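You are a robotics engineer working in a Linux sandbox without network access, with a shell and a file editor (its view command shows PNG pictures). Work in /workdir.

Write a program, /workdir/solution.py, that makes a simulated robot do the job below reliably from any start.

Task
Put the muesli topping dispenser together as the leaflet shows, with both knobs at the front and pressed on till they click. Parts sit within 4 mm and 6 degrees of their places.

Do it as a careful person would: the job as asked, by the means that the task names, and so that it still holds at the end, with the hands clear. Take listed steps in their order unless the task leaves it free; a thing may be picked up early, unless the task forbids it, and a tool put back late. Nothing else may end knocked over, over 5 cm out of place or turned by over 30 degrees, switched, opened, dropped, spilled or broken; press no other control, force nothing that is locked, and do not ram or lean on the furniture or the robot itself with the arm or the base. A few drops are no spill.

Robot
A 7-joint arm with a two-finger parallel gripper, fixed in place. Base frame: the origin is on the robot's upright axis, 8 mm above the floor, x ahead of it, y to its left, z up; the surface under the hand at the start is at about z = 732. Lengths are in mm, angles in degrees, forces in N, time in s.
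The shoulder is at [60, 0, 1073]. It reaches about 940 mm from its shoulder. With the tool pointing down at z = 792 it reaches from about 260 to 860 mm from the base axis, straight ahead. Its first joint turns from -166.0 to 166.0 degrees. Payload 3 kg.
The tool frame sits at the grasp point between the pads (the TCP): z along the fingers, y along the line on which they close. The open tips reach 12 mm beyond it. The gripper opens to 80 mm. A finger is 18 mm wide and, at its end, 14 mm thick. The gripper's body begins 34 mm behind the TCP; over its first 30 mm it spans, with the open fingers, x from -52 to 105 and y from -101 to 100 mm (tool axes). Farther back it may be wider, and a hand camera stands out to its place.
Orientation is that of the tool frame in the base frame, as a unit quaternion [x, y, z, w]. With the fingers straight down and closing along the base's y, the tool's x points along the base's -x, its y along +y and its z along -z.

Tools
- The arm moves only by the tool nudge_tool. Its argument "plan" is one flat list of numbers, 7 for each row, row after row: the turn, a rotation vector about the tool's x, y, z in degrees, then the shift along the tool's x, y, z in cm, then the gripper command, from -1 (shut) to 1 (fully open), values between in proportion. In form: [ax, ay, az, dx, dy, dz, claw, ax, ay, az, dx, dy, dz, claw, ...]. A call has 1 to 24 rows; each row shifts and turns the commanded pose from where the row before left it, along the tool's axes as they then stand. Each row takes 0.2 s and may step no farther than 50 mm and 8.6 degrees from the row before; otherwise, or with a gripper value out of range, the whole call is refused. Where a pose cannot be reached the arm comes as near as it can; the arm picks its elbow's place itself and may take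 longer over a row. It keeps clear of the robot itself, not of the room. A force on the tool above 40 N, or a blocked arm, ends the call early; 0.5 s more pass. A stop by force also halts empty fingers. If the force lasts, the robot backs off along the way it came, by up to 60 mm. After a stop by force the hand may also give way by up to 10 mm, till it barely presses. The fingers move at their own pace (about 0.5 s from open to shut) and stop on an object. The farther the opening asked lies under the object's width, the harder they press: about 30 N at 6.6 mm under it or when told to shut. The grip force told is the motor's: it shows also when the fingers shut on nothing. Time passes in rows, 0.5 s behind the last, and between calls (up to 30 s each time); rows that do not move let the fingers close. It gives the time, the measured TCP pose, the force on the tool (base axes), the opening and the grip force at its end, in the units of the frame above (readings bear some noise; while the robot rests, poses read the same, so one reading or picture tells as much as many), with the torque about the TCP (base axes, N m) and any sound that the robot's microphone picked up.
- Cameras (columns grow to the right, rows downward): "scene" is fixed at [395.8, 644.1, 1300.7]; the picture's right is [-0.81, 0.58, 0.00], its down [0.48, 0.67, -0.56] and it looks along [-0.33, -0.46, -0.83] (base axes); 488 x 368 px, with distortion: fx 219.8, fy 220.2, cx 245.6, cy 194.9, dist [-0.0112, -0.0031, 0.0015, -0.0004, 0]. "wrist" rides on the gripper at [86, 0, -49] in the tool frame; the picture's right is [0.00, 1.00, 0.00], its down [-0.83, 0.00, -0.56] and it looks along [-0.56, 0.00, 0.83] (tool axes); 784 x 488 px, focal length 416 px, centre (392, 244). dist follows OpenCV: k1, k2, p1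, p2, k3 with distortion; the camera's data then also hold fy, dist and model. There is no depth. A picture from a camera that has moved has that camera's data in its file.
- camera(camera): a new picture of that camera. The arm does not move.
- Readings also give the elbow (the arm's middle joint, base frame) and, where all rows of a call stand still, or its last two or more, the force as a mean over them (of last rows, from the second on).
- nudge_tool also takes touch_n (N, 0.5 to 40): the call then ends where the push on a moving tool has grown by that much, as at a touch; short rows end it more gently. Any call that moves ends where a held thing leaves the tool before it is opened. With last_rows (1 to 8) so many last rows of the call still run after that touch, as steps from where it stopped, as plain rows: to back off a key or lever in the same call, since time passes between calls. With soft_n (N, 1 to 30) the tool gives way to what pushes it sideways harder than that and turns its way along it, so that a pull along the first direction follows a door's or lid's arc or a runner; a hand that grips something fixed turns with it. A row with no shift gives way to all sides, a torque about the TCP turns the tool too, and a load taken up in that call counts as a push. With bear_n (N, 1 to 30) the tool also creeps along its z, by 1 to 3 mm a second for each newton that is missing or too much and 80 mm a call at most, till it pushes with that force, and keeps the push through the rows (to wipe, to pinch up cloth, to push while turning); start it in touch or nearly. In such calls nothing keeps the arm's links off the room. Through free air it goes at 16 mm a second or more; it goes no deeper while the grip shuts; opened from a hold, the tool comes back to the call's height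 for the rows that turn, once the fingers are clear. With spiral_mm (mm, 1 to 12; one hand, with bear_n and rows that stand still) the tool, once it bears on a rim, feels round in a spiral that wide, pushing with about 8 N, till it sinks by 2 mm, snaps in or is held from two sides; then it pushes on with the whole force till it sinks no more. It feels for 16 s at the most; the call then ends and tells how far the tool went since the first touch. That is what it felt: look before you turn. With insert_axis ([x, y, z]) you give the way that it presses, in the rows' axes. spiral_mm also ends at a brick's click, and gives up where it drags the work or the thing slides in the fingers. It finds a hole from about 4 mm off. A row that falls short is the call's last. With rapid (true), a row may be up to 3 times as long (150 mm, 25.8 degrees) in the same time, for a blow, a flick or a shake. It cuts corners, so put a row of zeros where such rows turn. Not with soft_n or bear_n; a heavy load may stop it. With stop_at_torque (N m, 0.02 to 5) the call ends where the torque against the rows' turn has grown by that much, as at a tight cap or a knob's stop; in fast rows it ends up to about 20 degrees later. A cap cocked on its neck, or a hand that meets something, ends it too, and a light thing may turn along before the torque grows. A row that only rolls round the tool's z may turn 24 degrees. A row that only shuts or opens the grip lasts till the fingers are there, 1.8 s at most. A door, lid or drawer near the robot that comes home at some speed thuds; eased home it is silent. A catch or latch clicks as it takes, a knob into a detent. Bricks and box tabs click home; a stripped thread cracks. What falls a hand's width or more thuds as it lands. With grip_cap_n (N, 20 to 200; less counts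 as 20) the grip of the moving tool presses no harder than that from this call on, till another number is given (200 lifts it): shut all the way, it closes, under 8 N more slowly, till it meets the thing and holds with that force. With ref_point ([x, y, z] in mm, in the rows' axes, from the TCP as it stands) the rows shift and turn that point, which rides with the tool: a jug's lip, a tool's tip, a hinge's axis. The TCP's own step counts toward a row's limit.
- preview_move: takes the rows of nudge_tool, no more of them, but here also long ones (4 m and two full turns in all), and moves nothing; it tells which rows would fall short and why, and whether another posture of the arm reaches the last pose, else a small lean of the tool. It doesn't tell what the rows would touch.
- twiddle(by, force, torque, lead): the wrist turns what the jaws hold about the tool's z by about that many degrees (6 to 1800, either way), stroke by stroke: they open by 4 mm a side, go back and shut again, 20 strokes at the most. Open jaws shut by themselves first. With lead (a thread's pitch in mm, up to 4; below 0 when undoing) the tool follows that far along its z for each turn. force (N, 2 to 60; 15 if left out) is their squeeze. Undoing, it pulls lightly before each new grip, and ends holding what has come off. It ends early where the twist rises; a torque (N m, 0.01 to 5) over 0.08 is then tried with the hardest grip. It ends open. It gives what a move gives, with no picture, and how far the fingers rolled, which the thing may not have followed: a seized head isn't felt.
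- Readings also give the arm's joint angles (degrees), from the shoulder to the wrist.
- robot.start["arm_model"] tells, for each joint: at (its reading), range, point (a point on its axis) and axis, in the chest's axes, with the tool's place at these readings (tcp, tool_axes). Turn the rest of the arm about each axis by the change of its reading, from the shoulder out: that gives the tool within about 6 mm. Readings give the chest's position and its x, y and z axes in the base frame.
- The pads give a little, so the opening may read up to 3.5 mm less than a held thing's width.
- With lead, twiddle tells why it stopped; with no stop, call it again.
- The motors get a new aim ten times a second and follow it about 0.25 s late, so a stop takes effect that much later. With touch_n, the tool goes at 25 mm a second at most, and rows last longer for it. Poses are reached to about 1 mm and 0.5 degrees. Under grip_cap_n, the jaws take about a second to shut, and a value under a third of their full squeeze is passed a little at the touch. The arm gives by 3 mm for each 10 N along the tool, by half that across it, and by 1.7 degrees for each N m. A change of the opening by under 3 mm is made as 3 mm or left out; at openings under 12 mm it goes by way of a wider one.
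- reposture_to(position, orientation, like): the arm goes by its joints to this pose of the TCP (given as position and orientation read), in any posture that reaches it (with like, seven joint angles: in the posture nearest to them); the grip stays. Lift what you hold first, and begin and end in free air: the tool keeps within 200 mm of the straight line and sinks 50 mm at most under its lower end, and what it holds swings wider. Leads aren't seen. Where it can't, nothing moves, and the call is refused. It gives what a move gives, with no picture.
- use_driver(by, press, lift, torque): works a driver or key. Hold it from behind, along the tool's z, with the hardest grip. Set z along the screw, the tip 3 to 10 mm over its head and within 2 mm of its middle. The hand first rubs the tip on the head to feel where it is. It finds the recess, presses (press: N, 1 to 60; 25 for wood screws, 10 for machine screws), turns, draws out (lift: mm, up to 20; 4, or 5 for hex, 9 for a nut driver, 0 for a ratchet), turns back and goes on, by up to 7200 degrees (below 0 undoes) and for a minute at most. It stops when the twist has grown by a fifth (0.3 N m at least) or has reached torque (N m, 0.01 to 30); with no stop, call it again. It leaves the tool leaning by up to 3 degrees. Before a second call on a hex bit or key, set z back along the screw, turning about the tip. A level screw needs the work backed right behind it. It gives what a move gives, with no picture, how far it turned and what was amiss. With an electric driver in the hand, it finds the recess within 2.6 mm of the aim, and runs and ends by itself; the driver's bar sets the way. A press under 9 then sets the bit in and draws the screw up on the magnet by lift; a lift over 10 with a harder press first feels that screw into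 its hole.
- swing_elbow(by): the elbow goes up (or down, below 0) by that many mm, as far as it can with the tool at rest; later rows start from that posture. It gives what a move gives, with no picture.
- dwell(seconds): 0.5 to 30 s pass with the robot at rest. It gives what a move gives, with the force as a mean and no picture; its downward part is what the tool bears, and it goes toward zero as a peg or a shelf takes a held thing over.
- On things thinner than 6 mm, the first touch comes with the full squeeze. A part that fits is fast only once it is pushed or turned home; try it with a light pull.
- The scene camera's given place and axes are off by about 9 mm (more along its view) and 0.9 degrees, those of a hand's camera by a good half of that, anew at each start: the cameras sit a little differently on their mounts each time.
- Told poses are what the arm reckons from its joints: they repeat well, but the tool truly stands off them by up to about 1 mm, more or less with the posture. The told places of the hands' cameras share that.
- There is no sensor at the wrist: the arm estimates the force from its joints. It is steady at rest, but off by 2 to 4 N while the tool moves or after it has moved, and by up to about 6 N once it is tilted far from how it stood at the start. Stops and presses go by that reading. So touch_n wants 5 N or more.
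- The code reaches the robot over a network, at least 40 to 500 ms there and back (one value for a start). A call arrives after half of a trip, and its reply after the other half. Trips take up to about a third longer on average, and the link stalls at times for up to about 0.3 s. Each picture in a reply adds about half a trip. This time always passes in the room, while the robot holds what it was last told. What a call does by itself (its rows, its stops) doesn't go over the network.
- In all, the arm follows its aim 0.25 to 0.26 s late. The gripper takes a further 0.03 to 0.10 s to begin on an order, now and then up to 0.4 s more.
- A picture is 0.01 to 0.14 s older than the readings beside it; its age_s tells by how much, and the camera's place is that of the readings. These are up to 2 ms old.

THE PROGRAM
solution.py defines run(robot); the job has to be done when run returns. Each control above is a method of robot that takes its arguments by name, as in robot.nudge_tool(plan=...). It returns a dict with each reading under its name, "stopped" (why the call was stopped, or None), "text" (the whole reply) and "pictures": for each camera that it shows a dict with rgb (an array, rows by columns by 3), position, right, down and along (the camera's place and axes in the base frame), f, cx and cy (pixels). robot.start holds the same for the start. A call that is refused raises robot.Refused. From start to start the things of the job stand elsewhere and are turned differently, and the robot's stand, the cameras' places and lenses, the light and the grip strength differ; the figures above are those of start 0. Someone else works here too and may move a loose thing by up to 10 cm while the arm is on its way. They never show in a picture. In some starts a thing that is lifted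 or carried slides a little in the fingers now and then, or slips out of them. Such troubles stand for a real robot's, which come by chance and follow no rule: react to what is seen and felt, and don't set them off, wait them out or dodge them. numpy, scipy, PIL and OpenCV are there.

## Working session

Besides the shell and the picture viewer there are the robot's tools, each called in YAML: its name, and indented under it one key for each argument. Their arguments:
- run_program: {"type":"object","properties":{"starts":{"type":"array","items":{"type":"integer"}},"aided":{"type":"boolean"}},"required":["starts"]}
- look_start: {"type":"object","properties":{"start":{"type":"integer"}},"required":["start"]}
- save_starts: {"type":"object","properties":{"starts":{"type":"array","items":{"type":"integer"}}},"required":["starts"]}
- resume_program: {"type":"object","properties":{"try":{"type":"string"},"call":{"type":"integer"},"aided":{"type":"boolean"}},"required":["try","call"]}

Start 0 reads:
t: 0.0
position: [268.7, 380.7, 1052.7]
orientation: [0.0, 1.0, 0.0, 0.0]
wrist_force: [0.0, 0.0, 0.0]
ft_torque: [0.0, 0.0, 0.0]
width: 80.1
gripper_force: 0.0
joint angles: [61.1, -18.4, 0.2, 141.2, 0.0, 57.2, 61.3]
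elbow: [49.9, -18.0, 1399.0]
chest position: [-0.2, -0.0, 1072.9]
chest axes: [[1.0, -0.0003, 0.0], [0.0003, 1.0, 0.0], [0.0, 0.0, 1.0]]
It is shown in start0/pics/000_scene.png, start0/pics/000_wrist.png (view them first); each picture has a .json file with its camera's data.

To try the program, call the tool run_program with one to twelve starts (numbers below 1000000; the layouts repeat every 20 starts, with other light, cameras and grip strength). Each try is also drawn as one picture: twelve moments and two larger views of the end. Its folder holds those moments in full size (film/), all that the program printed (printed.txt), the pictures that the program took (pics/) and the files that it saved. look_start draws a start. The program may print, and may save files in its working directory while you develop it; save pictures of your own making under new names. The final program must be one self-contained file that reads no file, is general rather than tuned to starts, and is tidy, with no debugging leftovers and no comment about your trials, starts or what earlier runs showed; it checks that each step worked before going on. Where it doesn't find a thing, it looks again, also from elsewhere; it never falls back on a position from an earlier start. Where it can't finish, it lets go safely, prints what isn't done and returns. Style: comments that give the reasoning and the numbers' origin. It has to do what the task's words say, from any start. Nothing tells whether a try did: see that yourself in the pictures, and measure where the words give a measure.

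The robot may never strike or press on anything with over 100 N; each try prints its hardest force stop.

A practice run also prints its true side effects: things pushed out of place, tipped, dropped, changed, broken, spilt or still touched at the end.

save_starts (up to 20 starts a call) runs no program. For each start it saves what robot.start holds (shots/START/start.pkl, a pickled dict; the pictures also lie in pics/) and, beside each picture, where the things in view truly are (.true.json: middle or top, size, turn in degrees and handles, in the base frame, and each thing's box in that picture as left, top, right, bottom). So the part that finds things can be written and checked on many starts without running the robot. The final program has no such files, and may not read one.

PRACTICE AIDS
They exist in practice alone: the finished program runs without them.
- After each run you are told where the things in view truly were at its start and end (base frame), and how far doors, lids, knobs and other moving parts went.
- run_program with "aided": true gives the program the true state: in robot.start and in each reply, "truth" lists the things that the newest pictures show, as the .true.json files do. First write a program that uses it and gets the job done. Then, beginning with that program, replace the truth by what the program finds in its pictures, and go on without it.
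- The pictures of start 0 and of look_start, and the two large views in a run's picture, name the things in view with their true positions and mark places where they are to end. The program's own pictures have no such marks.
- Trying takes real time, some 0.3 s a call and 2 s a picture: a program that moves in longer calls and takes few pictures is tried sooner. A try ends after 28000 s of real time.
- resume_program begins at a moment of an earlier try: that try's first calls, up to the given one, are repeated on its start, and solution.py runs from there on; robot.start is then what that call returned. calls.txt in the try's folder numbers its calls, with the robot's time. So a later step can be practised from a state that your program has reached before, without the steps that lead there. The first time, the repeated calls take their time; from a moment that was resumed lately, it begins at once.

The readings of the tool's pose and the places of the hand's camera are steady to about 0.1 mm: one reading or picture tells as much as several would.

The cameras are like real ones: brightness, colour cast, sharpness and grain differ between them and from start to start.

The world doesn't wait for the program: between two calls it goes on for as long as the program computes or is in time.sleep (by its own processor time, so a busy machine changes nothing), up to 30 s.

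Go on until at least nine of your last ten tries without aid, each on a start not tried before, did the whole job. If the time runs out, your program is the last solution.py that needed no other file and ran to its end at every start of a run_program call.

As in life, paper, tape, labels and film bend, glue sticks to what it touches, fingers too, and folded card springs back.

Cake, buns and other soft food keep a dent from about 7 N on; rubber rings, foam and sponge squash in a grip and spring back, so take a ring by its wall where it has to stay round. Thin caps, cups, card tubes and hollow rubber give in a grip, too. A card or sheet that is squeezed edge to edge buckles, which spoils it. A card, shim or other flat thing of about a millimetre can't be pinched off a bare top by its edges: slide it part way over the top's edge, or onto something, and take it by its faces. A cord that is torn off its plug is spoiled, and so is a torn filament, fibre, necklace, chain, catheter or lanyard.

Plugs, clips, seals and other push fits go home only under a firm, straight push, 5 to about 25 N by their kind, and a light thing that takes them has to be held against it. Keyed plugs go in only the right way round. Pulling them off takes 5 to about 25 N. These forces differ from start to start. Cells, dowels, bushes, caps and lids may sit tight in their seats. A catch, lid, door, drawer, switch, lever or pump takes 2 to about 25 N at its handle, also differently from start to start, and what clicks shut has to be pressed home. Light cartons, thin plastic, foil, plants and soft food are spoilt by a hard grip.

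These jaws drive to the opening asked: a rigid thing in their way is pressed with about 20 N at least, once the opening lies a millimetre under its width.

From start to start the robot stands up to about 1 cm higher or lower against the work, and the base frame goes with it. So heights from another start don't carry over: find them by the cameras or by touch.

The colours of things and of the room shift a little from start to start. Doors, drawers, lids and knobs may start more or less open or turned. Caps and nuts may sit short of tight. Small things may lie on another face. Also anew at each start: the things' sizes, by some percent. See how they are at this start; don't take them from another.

View /workdir/start0/pics/000_scene.png

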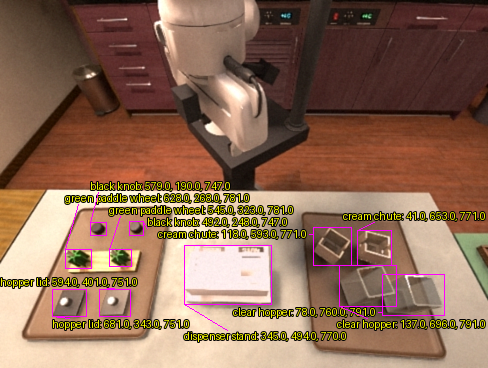

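View /workdir/start0/pics/000_wrist.png

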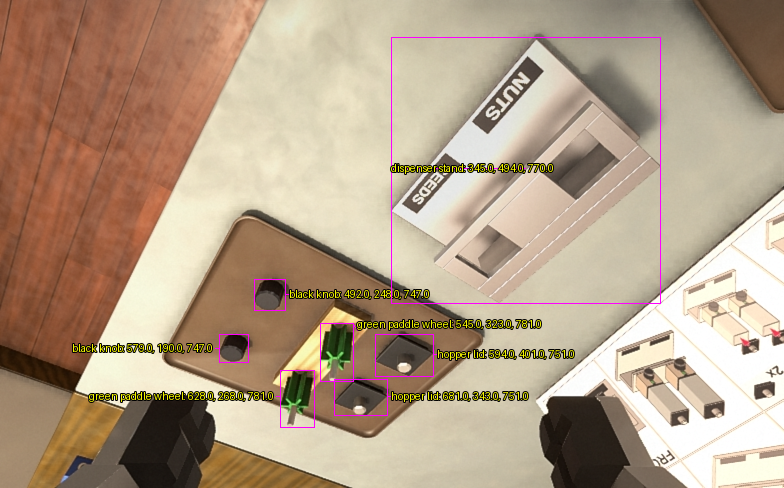

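```bash
cd /workdir; find . -type f | head -50; cat start0/pics/*.json; nproc; free -g; python3 -c "import cv2,scipy,numpy;print(cv2.__version__,scipy.__version__,numpy.__version__)"
```

```text
./start0/pics/000_scene.png
./start0/pics/000_wrist.json
./start0/pics/000_scene.json
./start0/pics/000_wrist.png
{"position": [395.8, 644.1, 1300.7], "right": [-0.8142, 0.5805, 0.0], "down": [0.4795, 0.6725, -0.5638], "along": [-0.3273, -0.4591, -0.8259], "f": 219.8, "cx": 245.6, "cy": 194.9, "fy": 220.2, "dist": [-0.0112, -0.0031, 0.0015, -0.0004, 0], "model": "radial", "age_s": 0.068}{"position": [182.2, 380.9, 1101.2], "right": [-0.0002, 1.0, -0.0008], "down": [0.8264, 0.0005, 0.563], "along": [0.563, -0.0005, -0.8264], "f": 416.3, "cx": 392.0, "cy": 244.0, "age_s": 0.086}2
               total        used        free      shared  buff/cache   available
Mem:               3           0           3           0           0           3
Swap:              0           0           0
4.12.0 1.16.1 2.3.5
```

save_starts:
  starts: [0,1,2,3,4,5,6,7,8,9,10,11,12,13,14,15,16,17,18,19]

```text
shots/0: start.pkl, pics/000_scene.true.json, pics/000_wrist.true.json
shots/1: start.pkl, pics/000_scene.true.json, pics/000_wrist.true.json
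shots/2: start.pkl, pics/000_scene.true.json, pics/000_wrist.true.json
shots/3: start.pkl, pics/000_scene.true.json, pics/000_wrist.true.json
shots/4: start.pkl, pics/000_scene.true.json, pics/000_wrist.true.json
shots/5: start.pkl, pics/000_scene.true.json, pics/000_wrist.true.json
shots/6: start.pkl, pics/000_scene.true.json, pics/000_wrist.true.json
shots/7: start.pkl, pics/000_scene.true.json, pics/000_wrist.true.json
shots/8: start.pkl, pics/000_scene.true.json, pics/000_wrist.true.json
shots/9: start.pkl, pics/000_scene.true.json, pics/000_wrist.true.json
shots/10: start.pkl, pics/000_scene.true.json, pics/000_wrist.true.json
shots/11: start.pkl, pics/000_scene.true.json, pics/000_wrist.true.json
shots/12: start.pkl, pics/000_scene.true.json, pics/000_wrist.true.json
shots/13: start.pkl, pics/000_scene.true.json, pics/000_wrist.true.json
shots/14: start.pkl, pics/000_scene.true.json, pics/000_wrist.true.json
shots/15: start.pkl, pics/000_scene.true.json, pics/000_wrist.true.json
shots/16: start.pkl, pics/000_scene.true.json, pics/000_wrist.true.json
shots/17: start.pkl, pics/000_scene.true.json, pics/000_wrist.true.json
shots/18: start.pkl, pics/000_scene.true.json, pics/000_wrist.true.json
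shots/19: start.pkl, pics/000_scene.true.json, pics/000_wrist.true.json
```

```bash
cd /workdir; find shots/0 -type f; cat shots/0/pics/*.true.json; python3 -c "
import pickle
d=pickle.load(open('shots/0/start.pkl','rb'))
for k,v in d.items():
    if k!='pictures': print(k,v)
print({k:list(v.keys()) for k,v in d['pictures'].items()})
"
```

```text
shots/0/start.pkl
shots/0/pics/000_wrist.true.json
shots/0/pics/000_scene.png
shots/0/pics/000_wrist.json
shots/0/pics/000_scene.json
shots/0/pics/000_scene.true.json
shots/0/pics/000_wrist.png
{"time_s": 0.0, "things": [{"name": "cream chute", "centre": [41.0, 653.0, 771.0], "size": [54.0, 54.0, 69.0], "yaw": -144.0, "tilt": 0, "foot_top_z": [736.0, 805.0], "box": [357, 230, 391, 265]}, {"name": "green paddle wheel", "centre": [545.0, 323.0, 781.0], "size": [34.0, 31.0, 77.0], "yaw": -34.0, "tilt": 0, "foot_top_z": [742.0, 819.0], "box": [109, 249, 131, 266]}, {"name": "clear hopper", "centre": [78.0, 760.0, 791.0], "size": [54.0, 54.0, 110.0], "yaw": -39.0, "tilt": 0, "foot_top_z": [736.0, 846.0], "box": [382, 274, 444, 315]}, {"name": "hopper lid", "centre": [594.0, 401.0, 751.0], "size": [54.0, 54.0, 29.0], "yaw": -34.0, "tilt": 0, "foot_top_z": [736.0, 765.0], "box": [99, 289, 130, 316]}, {"name": "cream chute", "centre": [118.0, 593.0, 771.0], "size": [54.0, 54.0, 69.0], "yaw": -165.0, "tilt": 0, "foot_top_z": [736.0, 805.0], "box": [313, 227, 351, 265]}, {"name": "green paddle wheel", "centre": [628.0, 268.0, 781.0], "size": [34.0, 31.0, 77.0], "yaw": -34.0, "tilt": 0, "foot_top_z": [742.0, 819.0], "box": [65, 249, 91, 268]}, {"name": "clear hopper", "centre": [137.0, 696.0, 791.0], "size": [54.0, 54.0, 110.0], "yaw": 63.0, "tilt": 0, "foot_top_z": [736.0, 846.0], "box": [339, 265, 396, 306]}, {"name": "hopper lid", "centre":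 [681.0, 343.0, 751.0], "size": [54.0, 54.0, 29.0], "yaw": -34.0, "tilt": 0, "foot_top_z": [736.0, 765.0], "box": [52, 289, 86, 316]}, {"name": "black knob", "centre": [492.0, 248.0, 747.0], "size": [29.0, 29.0, 21.0], "yaw": 146.0, "tilt": 0, "foot_top_z": [736.0, 757.0], "box": [129, 221, 143, 235]}, {"name": "black knob", "centre": [579.0, 190.0, 747.0], "size": [29.0, 29.0, 21.0], "yaw": 146.0, "tilt": 0, "foot_top_z": [736.0, 757.0], "box": [90, 222, 106, 235]}, {"name": "dispenser stand", "centre": [345.0, 494.0, 770.0], "size": [192.0, 135.0, 75.0], "yaw": -36.0, "tilt": 0, "foot_top_z": [732.0, 807.0], "box": [184, 245, 271, 304]}]}{"time_s": 0.0, "things": [{"name": "cream chute", "centre": [41.0, 653.0, 771.0], "size": [54.0, 54.0, 69.0], "yaw": -144.0, "tilt": 0, "foot_top_z": [736.0, 805.0]}, {"name": "green paddle wheel", "centre": [545.0, 323.0, 781.0], "size": [34.0, 31.0, 77.0], "yaw": -34.0, "tilt": 0, "foot_top_z": [742.0, 819.0], "box": [320, 323, 353, 381]}, {"name": "clear hopper", "centre": [78.0, 760.0, 791.0], "size": [54.0, 54.0, 110.0], "yaw": -39.0, "tilt": 0, "foot_top_z": [736.0, 846.0]}, {"name": "hopper lid", "centre": [594.0, 401.0, 751.0], "size": [54.0, 54.0, 29.0], "yaw": -34.0, "tilt": 0, "foot_top_z": [736.0, 765.0], "box": [375, 334, 433, 376]}, {"name": "cream chute", "centre": [118.0, 593.0, 771.0], "size": [54.0, 54.0, 69.0], "yaw": -165.0, "tilt": 0, "foot_top_z": [736.0, 805.0]}, {"name": "green paddle wheel", "centre": [628.0, 268.0, 781.0], "size": [34.0, 31.0, 77.0], "yaw": -34.0, "tilt": 0, "foot_top_z": [742.0, 819.0], "box": [280, 370, 314, 427]}, {"name": "clear hopper", "centre": [137.0, 696.0, 791.0], "size": [54.0, 54.0, 110.0], "yaw": 63.0, "tilt": 0, "foot_top_z": [736.0, 846.0]}, {"name": "hopper lid", "centre": [681.0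, 343.0, 751.0], "size": [54.0, 54.0, 29.0], "yaw": -34.0, "tilt": 0, "foot_top_z": [736.0, 765.0], "box": [334, 379, 387, 415]}, {"name": "black knob", "centre": [492.0, 248.0, 747.0], "size": [29.0, 29.0, 21.0], "yaw": 146.0, "tilt": 0, "foot_top_z": [736.0, 757.0], "box": [254, 279, 285, 310]}, {"name": "black knob", "centre": [579.0, 190.0, 747.0], "size": [29.0, 29.0, 21.0], "yaw": 146.0, "tilt": 0, "foot_top_z": [736.0, 757.0], "box": [219, 334, 248, 362]}, {"name": "dispenser stand", "centre": [345.0, 494.0, 770.0], "size": [192.0, 135.0, 75.0], "yaw": -36.0, "tilt": 0, "foot_top_z": [732.0, 807.0], "box": [391, 37, 660, 303]}]}stopped None
text t: 0.0
position: [268.7, 380.7, 1052.7]
orientation: [0.0, 1.0, 0.0, 0.0]
wrist_force: [0.0, 0.0, 0.0]
ft_torque: [0.0, 0.0, 0.0]
width: 80.1
gripper_force: 0.0
joint angles: [61.1, -18.4, 0.2, 141.2, 0.0, 57.2, 61.3]
elbow: [49.9, -18.0, 1399.0]
chest position: [-0.2, -0.0, 1072.9]
chest axes: [[1.0, -0.0003, 0.0], [0.0003, 1.0, 0.0], [0.0, 0.0, 1.0]]
t 0.0
position [268.7, 380.7, 1052.7]
orientation [0.0, 1.0, 0.0, 0.0]
wrist_force [0.0, 0.0, 0.0]
ft_torque [0.0, 0.0, 0.0]
width 80.1
gripper_force 0.0
joint angles [61.1, -18.4, 0.2, 141.2, 0.0, 57.2, 61.3]
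elbow [49.9, -18.0, 1399.0]
chest position [-0.2, -0.0, 1072.9]
chest axes [[1.0, -0.0003, 0.0], [0.0003, 1.0, 0.0], [0.0, 0.0, 1.0]]
arm_model {'at': [61.13, -18.35, 0.17, 141.21, 0.05, 57.18, 61.27], 'range': [[-164.0, 164.0], [-99.0, 99.0], [-164.0, 164.0], [6.0, 174.0], [-164.0, 164.0], [-33.0, 179.0], [-209.0, 119.0]], 'point': [[60.0, 0.0, 0.0], [60.0, 0.0, 0.0], [12.0, -87.1, 299.9], [49.6, -18.4, 325.9], [226.2, 303.7, 186.9], [226.2, 303.7, 186.9], [268.5, 380.7, 79.8]], 'axis': [[0.0, 0.0, 1.0], [-0.8757, 0.4829, 0.0], [-0.152, -0.2757, 0.9491], [-0.877, 0.4804, -0.0009], [0.404, 0.7365, -0.5426], [-0.8768, 0.4808, -0.0002], [-0.0001, -0.0007, -1.0]], 'slides': [False, False, False, False, False, False, False], 'tcp': [268.4, 380.7, -20.2], 'tool_axes': [[-1.0, 0.0001, 0.0001], [0.0001, 1.0, -0.0007], [-0.0001, -0.0007, -1.0]]}
{'scene': ['position', 'right', 'down', 'along', 'f', 'cx', 'cy', 'fy', 'dist', 'model', 'age_s', 'rgb'], 'wrist': ['position', 'right', 'down', 'along', 'f', 'cx', 'cy', 'age_s', 'rgb']}
```

```bash
cd /workdir; python3 -c "
import pickle,json,numpy as np
from PIL import Image
for i in range(20):
    d=pickle.load(open(f'shots/{i}/start.pkl','rb'))
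    t=json.load(open(f'shots/{i}/pics/000_scene.true.json'))
    s=d['pictures']['scene']
    print(i,d['position'],d['orientation'],d['joint angles'],s['position'],s['along'],s['f'],s['rgb'].shape,d['pictures']['wrist']['rgb'].shape,d['pictures']['wrist']['f'])
    for th in sorted(t['things'],key=lambda x:x['name']): print('    ',th['name'],th['centre'],th['size'],th['yaw'],th['tilt'],th['foot_top_z'])
for cam in ['scene','wrist']:
  for k in range(2 if cam=='scene' else 4):
    n=12 if cam=='scene' else 6
    ims=[Image.open(f'shots/{i}/pics/000_{cam}.png') for i in range(k*n,min(20,k*n+n))]
    w,h=ims[0].size; c=4 if cam=='scene' else 2
    M=Image.new('RGB',(w*c,h*3))
    for j,im in enumerate(ims): M.paste(im,((j%c)*w,(j//c)*h))
    M.save(f'/tmp/m_{cam}{k}.png')
"
```

```text
0 [268.7, 380.7, 1052.7] [0.0, 1.0, 0.0, 0.0] [61.1, -18.4, 0.2, 141.2, 0.0, 57.2, 61.3] [ 395.8  644.1 1300.7] [-0.3273 -0.4591 -0.8259] 219.8 (368, 488, 3) (488, 784, 3) 416.3
     black knob [492.0, 248.0, 747.0] [29.0, 29.0, 21.0] 146.0 0 [736.0, 757.0]
     black knob [579.0, 190.0, 747.0] [29.0, 29.0, 21.0] 146.0 0 [736.0, 757.0]
     clear hopper [78.0, 760.0, 791.0] [54.0, 54.0, 110.0] -39.0 0 [736.0, 846.0]
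     clear hopper [137.0, 696.0, 791.0] [54.0, 54.0, 110.0] 63.0 0 [736.0, 846.0]
     cream chute [41.0, 653.0, 771.0] [54.0, 54.0, 69.0] -144.0 0 [736.0, 805.0]
     cream chute [118.0, 593.0, 771.0] [54.0, 54.0, 69.0] -165.0 0 [736.0, 805.0]
     dispenser stand [345.0, 494.0, 770.0] [192.0, 135.0, 75.0] -36.0 0 [732.0, 807.0]
     green paddle wheel [545.0, 323.0, 781.0] [34.0, 31.0, 77.0] -34.0 0 [742.0, 819.0]
     green paddle wheel [628.0, 268.0, 781.0] [34.0, 31.0, 77.0] -34.0 0 [742.0, 819.0]
     hopper lid [594.0, 401.0, 751.0] [54.0, 54.0, 29.0] -34.0 0 [736.0, 765.0]
     hopper lid [681.0, 343.0, 751.0] [54.0, 54.0, 29.0] -34.0 0 [736.0, 765.0]
1 [153.5, 375.3, 1000.3] [0.001, 1.0, 0.0, 0.0] [74.6, -22.6, 1.5, 153.5, 0.8, 49.2, 75.5] [  52.6  644.3 1307.3] [ 0.201  -0.4457 -0.8723] 252.4 (368, 488, 3) (488, 784, 3) 416.3
     black knob [464.0, 155.0, 751.0] [31.0, 31.0, 23.0] 135.0 0 [739.0, 763.0]
     black knob [541.0, 78.0, 751.0] [31.0, 31.0, 23.0] 135.0 0 [739.0, 763.0]
     chute tray [183.0, 578.0, 741.0] [283.0, 316.0, 12.0] -41.0 0 [736.0, 747.0]
     clear hopper [174.0, 660.0, 799.0] [59.0, 59.0, 120.0] -41.0 0 [739.0, 859.0]
     clear hopper [220.0, 567.0, 799.0] [59.0, 59.0, 120.0] -147.0 0 [739.0, 859.0]
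     cream chute [111.0, 594.0, 777.0] [59.0, 59.0, 76.0] 23.0 0 [739.0, 815.0]
     cream chute [165.0, 505.0, 777.0] [59.0, 59.0, 76.0] 138.0 0 [739.0, 815.0]
     dispenser stand [392.0, 389.0, 777.0] [210.0, 147.0, 82.0] -47.0 0 [736.0, 817.0]
     green paddle wheel [522.0, 142.0, 781.0] [37.0, 33.0, 84.0] -23.0 0 [739.0, 823.0]
     green paddle wheel [605.0, 141.0, 788.0] [37.0, 33.0, 84.0] -45.0 0 [746.0, 830.0]
     hopper lid [592.0, 282.0, 755.0] [59.0, 59.0, 31.0] -45.0 0 [739.0, 771.0]
     hopper lid [668.0, 204.0, 755.0] [59.0, 59.0, 31.0] -45.0 0 [739.0, 771.0]
2 [-75.6, 378.3, 1044.7] [0.0, 1.0, 0.0, 0.0] [95.0, -24.4, 14.2, 147.2, 6.9, 56.8, 104.1] [  53.   644.9 1474.4] [ 0.2285 -0.3986 -0.8882] 214.8 (368, 488, 3) (488, 784, 3) 416.3
     black knob [557.0, 315.0, 761.0] [29.0, 29.0, 22.0] 135.0 0 [750.0, 771.0]
     black knob [633.0, 240.0, 761.0] [29.0, 29.0, 22.0] 135.0 0 [750.0, 771.0]
     clear hopper [159.0, 775.0, 806.0] [55.0, 55.0, 112.0] -56.0 0 [750.0, 862.0]
     clear hopper [248.0, 737.0, 806.0] [55.0, 55.0, 112.0] -33.0 0 [750.0, 862.0]
     cream chute [77.0, 725.0, 785.0] [55.0, 55.0, 71.0] -86.0 0 [750.0, 821.0]
     cream chute [187.0, 660.0, 785.0] [55.0, 55.0, 71.0] 157.0 0 [750.0, 821.0]
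     green paddle wheel [623.0, 379.0, 796.0] [34.0, 31.0, 79.0] -45.0 0 [756.0, 835.0]
     green paddle wheel [696.0, 307.0, 796.0] [34.0, 31.0, 79.0] -45.0 0 [756.0, 835.0]
     hopper lid [686.0, 446.0, 765.0] [55.0, 55.0, 29.0] -45.0 0 [750.0, 779.0]
     hopper lid [763.0, 371.0, 765.0] [55.0, 55.0, 29.0] -45.0 0 [750.0, 779.0]
3 [191.0, 346.1, 1036.9] [0.0, 1.0, 0.0, 0.0] [69.3, -29.3, 0.0, 153.1, 0.0, 56.2, 69.3] [ 397.7  497.8 1465.4] [-0.1769 -0.1677 -0.9698] 204.9 (368, 488, 3) (488, 784, 3) 416.3
     black knob [612.0, 99.0, 754.0] [28.0, 28.0, 21.0] 126.0 0 [744.0, 765.0]
     black knob [678.0, 8.0, 754.0] [28.0, 28.0, 21.0] 126.0 0 [744.0, 765.0]
     chute tray [334.0, 555.0, 746.0] [291.0, 312.0, 12.0] -48.0 0 [740.0, 752.0]
     clear hopper [386.0, 615.0, 797.0] [52.0, 52.0, 106.0] -129.0 0 [744.0, 851.0]
     clear hopper [417.0, 547.0, 797.0] [52.0, 52.0, 106.0] -48.0 0 [744.0, 851.0]
     cream chute [308.0, 558.0, 778.0] [52.0, 52.0, 67.0] 137.0 0 [744.0, 811.0]
     cream chute [374.0, 496.0, 778.0] [52.0, 52.0, 67.0] -147.0 0 [744.0, 811.0]
     dispenser stand [538.0, 350.0, 777.0] [187.0, 131.0, 73.0] -50.0 0 [740.0, 813.0]
     green paddle wheel [632.0, 130.0, 782.0] [33.0, 30.0, 75.0] -50.0 0 [744.0, 819.0]
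     green paddle wheel [745.0, 67.0, 788.0] [33.0, 30.0, 75.0] -54.0 0 [750.0, 825.0]
     hopper lid [754.0, 204.0, 758.0] [52.0, 52.0, 28.0] -54.0 0 [744.0, 772.0]
     hopper lid [821.0, 114.0, 758.0] [52.0, 52.0, 28.0] -54.0 0 [744.0, 772.0]
4 [394.8, 112.5, 1065.3] [0.0, 1.0, 0.0, 0.0] [22.4, -34.9, -3.6, 152.8, -2.3, 62.1, 20.5] [  55.6  645.7 1467.6] [ 0.4373 -0.3366 -0.8339] 256.4 (368, 488, 3) (488, 784, 3) 416.3
     black knob [571.0, 203.0, 753.0] [29.0, 29.0, 22.0] 142.0 0 [742.0, 764.0]
     black knob [659.0, 134.0, 753.0] [29.0, 29.0, 22.0] 142.0 0 [742.0, 764.0]
     clear hopper [207.0, 672.0, 798.0] [55.0, 55.0, 112.0] 131.0 0 [742.0, 854.0]
     clear hopper [326.0, 647.0, 798.0] [55.0, 55.0, 112.0] -37.0 0 [742.0, 854.0]
     cream chute [155.0, 622.0, 778.0] [55.0, 55.0, 71.0] -37.0 0 [742.0, 813.0]
     cream chute [253.0, 587.0, 778.0] [55.0, 55.0, 71.0] 128.0 0 [742.0, 813.0]
     green paddle wheel [634.0, 276.0, 788.0] [34.0, 31.0, 79.0] -38.0 0 [749.0, 827.0]
     green paddle wheel [715.0, 213.0, 788.0] [34.0, 31.0, 79.0] -38.0 0 [749.0, 827.0]
     hopper lid [690.0, 355.0, 757.0] [55.0, 55.0, 29.0] -38.0 0 [742.0, 772.0]
     hopper lid [778.0, 286.0, 757.0] [55.0, 55.0, 29.0] -38.0 0 [742.0, 772.0]
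     wheel rest [675.0, 244.0, 750.0] [167.0, 51.0, 16.0] -38.0 0 [742.0, 758.0]
     wheel tray [675.0, 244.0, 744.0] [289.0, 340.0, 12.0] -38.0 0 [738.0, 751.0]
5 [380.7, 132.9, 1068.6] [0.0, 1.0, 0.0, 0.0] [55.2, -41.7, -29.8, 152.5, -21.1, 66.7, 40.7] [ 222.5  643.5 1304.3] [ 0.1934 -0.514  -0.8357] 186.5 (368, 488, 3) (488, 784, 3) 416.3
     black knob [571.0, 104.0, 750.0] [29.0, 29.0, 21.0] 141.0 0 [739.0, 761.0]
     black knob [656.0, 36.0, 750.0] [29.0, 29.0, 21.0] 141.0 0 [739.0, 761.0]
     clear hopper [238.0, 645.0, 795.0] [55.0, 55.0, 111.0] -59.0 0 [739.0, 850.0]
     clear hopper [325.0, 549.0, 795.0] [55.0, 55.0, 111.0] -41.0 0 [739.0, 850.0]
     cream chute [172.0, 493.0, 774.0] [55.0, 55.0, 70.0] 91.0 0 [739.0, 809.0]
     cream chute [242.0, 454.0, 774.0] [55.0, 55.0, 70.0] -41.0 0 [739.0, 809.0]
     dispenser stand [470.0, 359.0, 774.0] [195.0, 136.0, 76.0] -41.0 0 [736.0, 812.0]
     green paddle wheel [637.0, 179.0, 785.0] [34.0, 31.0, 78.0] -39.0 0 [746.0, 824.0]
     green paddle wheel [716.0, 116.0, 785.0] [34.0, 31.0, 78.0] -39.0 0 [746.0, 824.0]
     hopper lid [696.0, 260.0, 754.0] [55.0, 55.0, 29.0] -39.0 0 [739.0, 769.0]
     hopper lid [781.0, 191.0, 754.0] [55.0, 55.0, 29.0] -39.0 0 [739.0, 769.0]
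     wheel rest [676.0, 148.0, 747.0] [165.0, 51.0, 16.0] -39.0 0 [739.0, 755.0]
     wheel tray [676.0, 148.0, 741.0] [284.0, 352.0, 11.0] -39.0 0 [736.0, 747.0]
6 [226.2, 390.8, 1061.5] [-0.001, 1.0, 0.0, 0.001] [65.9, -20.7, 1.1, 142.1, 0.4, 58.6, 66.5] [ 397.5  644.  1320.3] [-0.1977 -0.471  -0.8597] 227.9 (368, 488, 3) (488, 784, 3) 416.3
     black knob [606.0, -30.0, 763.0] [32.0, 32.0, 23.0] 121.0 0 [752.0, 775.0]
     black knob [656.0, -114.0, 763.0] [32.0, 32.0, 23.0] 121.0 0 [752.0, 775.0]
     chute tray [414.0, 477.0, 754.0] [253.0, 338.0, 13.0] -64.0 0 [748.0, 760.0]
     clear hopper [412.0, 559.0, 812.0] [59.0, 59.0, 120.0] 141.0 0 [752.0, 872.0]
     clear hopper [464.0, 495.0, 812.0] [59.0, 59.0, 120.0] 39.0 0 [752.0, 872.0]
     cream chute [344.0, 456.0, 790.0] [59.0, 59.0, 76.0] 33.0 0 [752.0, 828.0]
     cream chute [383.0, 402.0, 790.0] [59.0, 59.0, 76.0] -64.0 0 [752.0, 828.0]
     green paddle wheel [685.0, 24.0, 801.0] [37.0, 34.0, 84.0] -59.0 0 [759.0, 843.0]
     green paddle wheel [742.0, -69.0, 801.0] [37.0, 34.0, 84.0] -59.0 0 [759.0, 843.0]
     hopper lid [770.0, 69.0, 768.0] [59.0, 59.0, 32.0] -59.0 0 [752.0, 783.0]
     hopper lid [821.0, -15.0, 768.0] [59.0, 59.0, 32.0] -59.0 0 [752.0, 783.0]
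7 [182.3, 412.5, 1062.0] [0.0, 1.0, 0.0, 0.0] [72.2, -19.7, 1.2, 141.0, 0.5, 58.7, 73.0] [ 399.7  646.7 1302.3] [-0.0245 -0.2632 -0.9644] 186.5 (368, 488, 3) (488, 784, 3) 416.3
     black knob [531.0, 133.0, 747.0] [32.0, 32.0, 23.0] 120.0 0 [735.0, 759.0]
     black knob [580.0, 46.0, 747.0] [32.0, 32.0, 23.0] 120.0 0 [735.0, 759.0]
     chute tray [314.0, 628.0, 737.0] [260.0, 359.0, 12.0] -53.0 0 [731.0, 743.0]
     clear hopper [329.0, 691.0, 796.0] [59.0, 59.0, 120.0] 79.0 0 [735.0, 856.0]
     clear hopper [369.0, 592.0, 796.0] [59.0, 59.0, 120.0] -85.0 0 [735.0, 856.0]
     cream chute [230.0, 633.0, 773.0] [59.0, 59.0, 76.0] -53.0 0 [735.0, 811.0]
     cream chute [296.0, 545.0, 773.0] [59.0, 59.0, 76.0] -53.0 0 [735.0, 811.0]
     green paddle wheel [617.0, 187.0, 784.0] [37.0, 34.0, 84.0] -60.0 0 [742.0, 827.0]
     green paddle wheel [585.0, 113.0, 778.0] [37.0, 34.0, 84.0] -79.0 0 [735.0, 820.0]
     hopper lid [708.0, 233.0, 751.0] [59.0, 59.0, 32.0] -60.0 0 [735.0, 767.0]
     hopper lid [757.0, 146.0, 751.0] [59.0, 59.0, 32.0] -60.0 0 [735.0, 767.0]
8 [415.0, 343.2, 1086.3] [0.0, 1.0, 0.0, 0.0] [43.9, -9.8, 0.1, 127.5, 0.0, 62.3, 44.0] [  58.2  646.3 1320.1] [ 0.643  -0.2879 -0.7097] 241.8 (368, 488, 3) (488, 784, 3) 416.3
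     black knob [585.0, 201.0, 762.0] [31.0, 31.0, 23.0] 130.0 0 [750.0, 773.0]
     black knob [654.0, 119.0, 762.0] [31.0, 31.0, 23.0] 130.0 0 [750.0, 773.0]
     clear hopper [335.0, 748.0, 809.0] [58.0, 58.0, 118.0] -142.0 0 [750.0, 869.0]
     clear hopper [409.0, 672.0, 809.0] [58.0, 58.0, 118.0] -110.0 0 [750.0, 869.0]
     cream chute [296.0, 667.0, 788.0] [58.0, 58.0, 75.0] -72.0 0 [750.0, 825.0]
     cream chute [360.0, 600.0, 788.0] [58.0, 58.0, 75.0] -57.0 0 [750.0, 825.0]
     dispenser stand [541.0, 450.0, 787.0] [208.0, 145.0, 81.0] -55.0 0 [746.0, 827.0]
     green paddle wheel [653.0, 259.0, 798.0] [36.0, 33.0, 83.0] -50.0 0 [757.0, 840.0]
     green paddle wheel [722.0, 177.0, 798.0] [36.0, 33.0, 83.0] -50.0 0 [757.0, 840.0]
     hopper lid [721.0, 317.0, 766.0] [58.0, 58.0, 31.0] -50.0 0 [750.0, 781.0]
     hopper lid [790.0, 235.0, 766.0] [58.0, 58.0, 31.0] -50.0 0 [750.0, 781.0]
     wheel rest [687.0, 218.0, 759.0] [176.0, 54.0, 17.0] -50.0 0 [750.0, 767.0]
9 [-77.0, 403.4, 1008.3] [0.0, 1.0, 0.0, 0.0] [83.5, -17.9, 25.1, 146.1, 9.7, 50.5, 101.3] [ 397.2  646.8 1471.8] [-0.2245 -0.2551 -0.9405] 220.8 (368, 488, 3) (488, 784, 3) 416.3
     black knob [569.0, 172.0, 758.0] [30.0, 30.0, 22.0] 136.0 0 [747.0, 769.0]
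     black knob [647.0, 96.0, 758.0] [30.0, 30.0, 22.0] 136.0 0 [747.0, 769.0]
     chute tray [230.0, 558.0, 749.0] [282.0, 362.0, 13.0] -40.0 0 [743.0, 756.0]
     clear hopper [188.0, 624.0, 804.0] [56.0, 56.0, 113.0] -104.0 0 [747.0, 860.0]
     clear hopper [287.0, 564.0, 804.0] [56.0, 56.0, 113.0] 104.0 0 [747.0, 860.0]
     cream chute [142.0, 546.0, 783.0] [56.0, 56.0, 71.0] -40.0 0 [747.0, 819.0]
     cream chute [221.0, 497.0, 783.0] [56.0, 56.0, 71.0] -25.0 0 [747.0, 819.0]
     green paddle wheel [642.0, 244.0, 793.0] [35.0, 32.0, 79.0] -44.0 0 [754.0, 833.0]
     green paddle wheel [716.0, 172.0, 793.0] [35.0, 32.0, 79.0] -44.0 0 [754.0, 833.0]
     hopper lid [711.0, 319.0, 762.0] [56.0, 56.0, 30.0] -44.0 0 [747.0, 777.0]
     hopper lid [789.0, 244.0, 762.0] [56.0, 56.0, 30.0] -44.0 0 [747.0, 777.0]
10 [23.4, 481.1, 1075.0] [0.001, 1.0, 0.0, 0.0] [49.5, -15.3, 42.4, 130.4, 11.7, 61.6, 85.3] [ 219.1  497.2 1464.1] [-0.0688 -0.2224 -0.9725] 248.7 (368, 488, 3) (488, 784, 3) 416.3
     black knob [683.0, 93.0, 752.0] [29.0, 29.0, 21.0] 128.0 0 [742.0, 763.0]
     black knob [746.0, 14.0, 752.0] [29.0, 29.0, 21.0] 128.0 0 [742.0, 763.0]
     clear hopper [381.0, 603.0, 796.0] [53.0, 53.0, 109.0] -44.0 0 [742.0, 851.0]
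     clear hopper [450.0, 582.0, 796.0] [53.0, 53.0, 109.0] -38.0 0 [742.0, 851.0]
     cream chute [290.0, 544.0, 776.0] [53.0, 53.0, 69.0] 27.0 0 [742.0, 811.0]
     cream chute [414.0, 521.0, 776.0] [53.0, 53.0, 69.0] -30.0 0 [742.0, 811.0]
     green paddle wheel [757.0, 151.0, 786.0] [33.0, 30.0, 76.0] -52.0 0 [748.0, 825.0]
     green paddle wheel [744.0, 72.0, 780.0] [33.0, 30.0, 76.0] -100.0 0 [742.0, 818.0]
     hopper lid [831.0, 211.0, 756.0] [53.0, 53.0, 29.0] -52.0 0 [742.0, 771.0]
     hopper lid [894.0, 131.0, 756.0] [53.0, 53.0, 29.0] -52.0 0 [742.0, 771.0]
11 [-83.2, 478.1, 1113.5] [-0.001, 1.0, 0.0, 0.0] [46.3, -18.5, 55.2, 123.2, 16.3, 68.5, 93.8] [ 217.6  647.3 1476.2] [-0.1835 -0.2091 -0.9605] 209.6 (368, 488, 3) (488, 784, 3) 416.3
     black knob [490.0, 372.0, 764.0] [29.0, 29.0, 21.0] 143.0 0 [753.0, 774.0]
     black knob [571.0, 312.0, 764.0] [29.0, 29.0, 21.0] 143.0 0 [753.0, 774.0]
     clear hopper [49.0, 833.0, 808.0] [55.0, 55.0, 111.0] -30.0 0 [753.0, 864.0]
     clear hopper [132.0, 726.0, 808.0] [55.0, 55.0, 111.0] -16.0 0 [753.0, 864.0]
     cream chute [15.0, 736.0, 788.0] [55.0, 55.0, 70.0] -76.0 0 [753.0, 823.0]
     cream chute [85.0, 674.0, 788.0] [55.0, 55.0, 70.0] -30.0 0 [753.0, 823.0]
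     green paddle wheel [546.0, 448.0, 798.0] [34.0, 31.0, 78.0] -37.0 0 [759.0, 837.0]
     green paddle wheel [627.0, 387.0, 798.0] [34.0, 31.0, 78.0] -37.0 0 [759.0, 837.0]
     hopper lid [602.0, 523.0, 768.0] [55.0, 55.0, 29.0] -37.0 0 [753.0, 782.0]
     hopper lid [683.0, 463.0, 768.0] [55.0, 55.0, 29.0] -37.0 0 [753.0, 782.0]
12 [365.0, 148.7, 1094.3] [0.0, 1.0, 0.0, 0.0] [24.1, -39.1, 1.7, 151.3, 1.1, 67.8, 25.0] [ 223.1  643.5 1465.9] [ 0.2471 -0.5064 -0.8261] 203.3 (368, 488, 3) (488, 784, 3) 416.3
     black knob [562.0, 78.0, 748.0] [32.0, 32.0, 23.0] 129.0 0 [737.0, 760.0]
     black knob [626.0, 0.0, 748.0] [32.0, 32.0, 23.0] 129.0 0 [737.0, 760.0]
     clear hopper [272.0, 593.0, 797.0] [60.0, 60.0, 121.0] -118.0 0 [737.0, 858.0]
     clear hopper [347.0, 534.0, 797.0] [60.0, 60.0, 121.0] -47.0 0 [737.0, 858.0]
     cream chute [216.0, 529.0, 775.0] [60.0, 60.0, 77.0] 23.0 0 [737.0, 813.0]
     cream chute [293.0, 479.0, 775.0] [60.0, 60.0, 77.0] -25.0 0 [737.0, 813.0]
     dispenser stand [475.0, 336.0, 774.0] [213.0, 149.0, 83.0] -50.0 0 [733.0, 816.0]
     green paddle wheel [627.0, 138.0, 786.0] [37.0, 34.0, 85.0] -51.0 0 [744.0, 829.0]
     green paddle wheel [698.0, 52.0, 786.0] [37.0, 34.0, 85.0] -51.0 0 [744.0, 829.0]
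     hopper lid [698.0, 191.0, 753.0] [60.0, 60.0, 32.0] -51.0 0 [737.0, 769.0]
     hopper lid [763.0, 112.0, 753.0] [60.0, 60.0, 32.0] -51.0 0 [737.0, 769.0]
13 [186.1, 350.2, 1056.7] [0.0, 1.0, 0.0, 0.0] [70.1, -30.4, 0.1, 150.9, 0.1, 59.5, 70.2] [ 221.1  644.4 1460.2] [ 0.0843 -0.4369 -0.8955] 231.5 (368, 488, 3) (488, 784, 3) 416.3
     black knob [376.0, -210.0, 748.0] [29.0, 29.0, 21.0] 86.0 0 [737.0, 758.0]
     black knob [369.0, -307.0, 748.0] [29.0, 29.0, 21.0] 86.0 0 [737.0, 758.0]
     clear hopper [555.0, 308.0, 791.0] [53.0, 53.0, 108.0] -16.0 0 [737.0, 846.0]
     clear hopper [571.0, 235.0, 791.0] [53.0, 53.0, 108.0] -102.0 0 [737.0, 846.0]
     cream chute [481.0, 351.0, 771.0] [53.0, 53.0, 68.0] 14.0 0 [737.0, 806.0]
     cream chute [481.0, 244.0, 771.0] [53.0, 53.0, 68.0] 32.0 0 [737.0, 806.0]
     green paddle wheel [473.0, -217.0, 781.0] [33.0, 30.0, 76.0] -94.0 0 [743.0, 819.0]
     green paddle wheel [466.0, -315.0, 781.0] [33.0, 30.0, 76.0] -94.0 0 [743.0, 819.0]
     hopper lid [570.0, -224.0, 751.0] [53.0, 53.0, 29.0] -94.0 0 [737.0, 766.0]
     hopper lid [563.0, -322.0, 751.0] [53.0, 53.0, 29.0] -94.0 0 [737.0, 766.0]
14 [-160.3, 445.0, 1008.2] [0.0, 1.0, 0.001, 0.0] [91.0, -4.7, 25.1, 133.5, 2.6, 50.7, 114.4] [ 218.5  648.8 1472.5] [-0.1141 -0.0888 -0.9895] 186.5 (368, 488, 3) (488, 784, 3) 416.3
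     black knob [474.0, 269.0, 759.0] [30.0, 30.0, 22.0] 138.0 0 [748.0, 770.0]
     black knob [556.0, 194.0, 759.0] [30.0, 30.0, 22.0] 138.0 0 [748.0, 770.0]
     clear hopper [132.0, 767.0, 805.0] [56.0, 56.0, 115.0] -73.0 0 [748.0, 862.0]
     clear hopper [218.0, 709.0, 805.0] [56.0, 56.0, 115.0] 71.0 0 [748.0, 862.0]
     cream chute [66.0, 691.0, 784.0] [56.0, 56.0, 72.0] 83.0 0 [748.0, 820.0]
     cream chute [139.0, 638.0, 784.0] [56.0, 56.0, 72.0] -27.0 0 [748.0, 820.0]
     green paddle wheel [542.0, 340.0, 794.0] [35.0, 32.0, 81.0] -42.0 0 [754.0, 835.0]
     green paddle wheel [508.0, 296.0, 788.0] [35.0, 32.0, 81.0] 42.0 0 [748.0, 828.0]
     hopper lid [606.0, 415.0, 763.0] [56.0, 56.0, 30.0] -42.0 0 [748.0, 778.0]
     hopper lid [688.0, 341.0, 763.0] [56.0, 56.0, 30.0] -42.0 0 [748.0, 778.0]
15 [285.3, 475.4, 1068.2] [0.0, 1.0, -0.001, 0.0] [63.5, -3.4, 1.1, 123.0, 0.1, 60.4, 64.6] [ 226.2  646.5 1316.5] [ 0.4838 -0.2722 -0.8317] 255.0 (368, 488, 3) (488, 784, 3) 416.3
     black knob [676.0, 65.0, 760.0] [31.0, 31.0, 23.0] 123.0 0 [749.0, 771.0]
     black knob [733.0, -25.0, 760.0] [31.0, 31.0, 23.0] 123.0 0 [749.0, 771.0]
     chute tray [469.0, 509.0, 751.0] [277.0, 344.0, 11.0] -55.0 0 [745.0, 756.0]
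     clear hopper [486.0, 593.0, 808.0] [58.0, 58.0, 118.0] -55.0 0 [749.0, 867.0]
     clear hopper [542.0, 538.0, 808.0] [58.0, 58.0, 118.0] 100.0 0 [749.0, 867.0]
     cream chute [391.0, 541.0, 786.0] [58.0, 58.0, 75.0] 30.0 0 [749.0, 823.0]
     cream chute [476.0, 457.0, 786.0] [58.0, 58.0, 75.0] 44.0 0 [749.0, 823.0]
     green paddle wheel [758.0, 118.0, 797.0] [36.0, 33.0, 83.0] -57.0 0 [755.0, 838.0]
     green paddle wheel [816.0, 28.0, 797.0] [36.0, 33.0, 83.0] -57.0 0 [755.0, 838.0]
     hopper lid [840.0, 170.0, 764.0] [58.0, 58.0, 31.0] -57.0 0 [749.0, 780.0]
     hopper lid [897.0, 80.0, 764.0] [58.0, 58.0, 31.0] -57.0 0 [749.0, 780.0]
16 [55.9, 369.6, 1010.5] [0.001, 1.0, 0.001, -0.001] [74.6, -28.1, 16.3, 155.4, 9.7, 52.0, 83.1] [  52.   645.8 1314.1] [ 0.1563 -0.3288 -0.9314] 233.6 (368, 488, 3) (488, 784, 3) 416.3
     black knob [635.0, 290.0, 763.0] [28.0, 28.0, 20.0] 147.0 0 [753.0, 773.0]
     black knob [722.0, 234.0, 763.0] [28.0, 28.0, 20.0] 147.0 0 [753.0, 773.0]
     clear hopper [238.0, 764.0, 806.0] [52.0, 52.0, 106.0] -33.0 0 [753.0, 859.0]
     clear hopper [296.0, 721.0, 806.0] [52.0, 52.0, 106.0] -103.0 0 [753.0, 859.0]
     cream chute [162.0, 655.0, 786.0] [52.0, 52.0, 67.0] -123.0 0 [753.0, 820.0]
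     cream chute [284.0, 593.0, 786.0] [52.0, 52.0, 67.0] -33.0 0 [753.0, 820.0]
     green paddle wheel [688.0, 364.0, 796.0] [33.0, 30.0, 74.0] -33.0 0 [759.0, 833.0]
     green paddle wheel [758.0, 253.0, 790.0] [33.0, 30.0, 74.0] 148.0 0 [753.0, 827.0]
     hopper lid [734.0, 441.0, 767.0] [52.0, 52.0, 28.0] -33.0 0 [753.0, 780.0]
     hopper lid [821.0, 384.0, 767.0] [52.0, 52.0, 28.0] -33.0 0 [753.0, 780.0]
17 [372.1, 287.3, 1058.5] [0.0, 1.0, 0.0, -0.001] [41.7, -20.5, 0.9, 142.3, 0.4, 58.2, 42.3] [ 395.7  494.  1477.5] [-0.3349 -0.4704 -0.8164] 186.5 (368, 488, 3) (488, 784, 3) 416.3
     black knob [561.0, 28.0, 760.0] [32.0, 32.0, 23.0] 129.0 0 [748.0, 772.0]
     black knob [627.0, -53.0, 760.0] [32.0, 32.0, 23.0] 129.0 0 [748.0, 772.0]
     chute tray [293.0, 537.0, 750.0] [271.0, 322.0, 12.0] -51.0 0 [744.0, 756.0]
     clear hopper [302.0, 606.0, 808.0] [59.0, 59.0, 120.0] -87.0 0 [748.0, 868.0]
     clear hopper [365.0, 532.0, 808.0] [59.0, 59.0, 120.0] -133.0 0 [748.0, 868.0]
     cream chute [212.0, 545.0, 786.0] [59.0, 59.0, 76.0] -51.0 0 [748.0, 824.0]
     cream chute [277.0, 496.0, 786.0] [59.0, 59.0, 76.0] -33.0 0 [748.0, 824.0]
     dispenser stand [490.0, 300.0, 785.0] [210.0, 147.0, 82.0] -53.0 0 [744.0, 826.0]
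     green paddle wheel [631.0, 88.0, 797.0] [37.0, 33.0, 84.0] -51.0 0 [755.0, 839.0]
     green paddle wheel [699.0, 2.0, 797.0] [37.0, 33.0, 84.0] -51.0 0 [755.0, 839.0]
     hopper lid [703.0, 143.0, 764.0] [59.0, 59.0, 32.0] -51.0 0 [748.0, 780.0]
     hopper lid [769.0, 62.0, 764.0] [59.0, 59.0, 32.0] -51.0 0 [748.0, 780.0]
18 [-183.1, 494.5, 1038.7] [0.0, 1.0, 0.0, 0.0] [118.7, 2.4, -2.6, 120.5, 0.2, 57.0, 116.1] [ 217.5  649.3 1474.4] [-0.1919 -0.0549 -0.9799] 186.5 (368, 488, 3) (488, 784, 3) 416.3
     black knob [451.0, 243.0, 763.0] [28.0, 28.0, 21.0] 142.0 0 [753.0, 774.0]
     black knob [535.0, 177.0, 763.0] [28.0, 28.0, 21.0] 142.0 0 [753.0, 774.0]
     chute tray [83.0, 588.0, 755.0] [278.0, 330.0, 11.0] -35.0 0 [749.0, 760.0]
     clear hopper [71.0, 642.0, 806.0] [52.0, 52.0, 107.0] 45.0 0 [753.0, 860.0]
     clear hopper [134.0, 592.0, 806.0] [52.0, 52.0, 107.0] 157.0 0 [753.0, 860.0]
     cream chute [0.0, 573.0, 787.0] [52.0, 52.0, 67.0] -35.0 0 [753.0, 820.0]
     cream chute [97.0, 506.0, 787.0] [52.0, 52.0, 67.0] -35.0 0 [753.0, 820.0]
     green paddle wheel [513.0, 314.0, 796.0] [33.0, 30.0, 75.0] -38.0 0 [759.0, 834.0]
     green paddle wheel [589.0, 254.0, 796.0] [33.0, 30.0, 75.0] -38.0 0 [759.0, 834.0]
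     hopper lid [567.0, 391.0, 767.0] [52.0, 52.0, 28.0] -38.0 0 [753.0, 781.0]
     hopper lid [651.0, 324.0, 767.0] [52.0, 52.0, 28.0] -38.0 0 [753.0, 781.0]
19 [230.8, 482.4, 1080.0] [0.0, 1.0, 0.001, 0.0] [69.2, -6.5, 1.3, 124.8, 0.2, 61.6, 70.4] [ 398.   498.6 1472.1] [-0.1502 -0.1116 -0.9823] 203.4 (368, 488, 3) (488, 784, 3) 416.3
     black knob [517.0, 56.0, 757.0] [31.0, 31.0, 23.0] 123.0 0 [746.0, 769.0]
     black knob [570.0, -26.0, 757.0] [31.0, 31.0, 23.0] 123.0 0 [746.0, 769.0]
     chute tray [330.0, 543.0, 748.0] [253.0, 319.0, 12.0] -51.0 0 [742.0, 754.0]
     clear hopper [316.0, 627.0, 805.0] [58.0, 58.0, 118.0] 74.0 0 [746.0, 864.0]
     clear hopper [431.0, 525.0, 805.0] [58.0, 58.0, 118.0] 50.0 0 [746.0, 864.0]
     cream chute [258.0, 547.0, 783.0] [58.0, 58.0, 75.0] -95.0 0 [746.0, 820.0]
     cream chute [319.0, 465.0, 783.0] [58.0, 58.0, 75.0] -51.0 0 [746.0, 820.0]
     green paddle wheel [590.0, 110.0, 794.0] [36.0, 33.0, 83.0] -57.0 0 [752.0, 835.0]
     green paddle wheel [649.0, 19.0, 794.0] [36.0, 33.0, 83.0] -57.0 0 [752.0, 835.0]
     hopper lid [669.0, 155.0, 761.0] [58.0, 58.0, 31.0] -57.0 0 [746.0, 777.0]
     hopper lid [722.0, 73.0, 761.0] [58.0, 58.0, 31.0] -57.0 0 [746.0, 777.0]
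```

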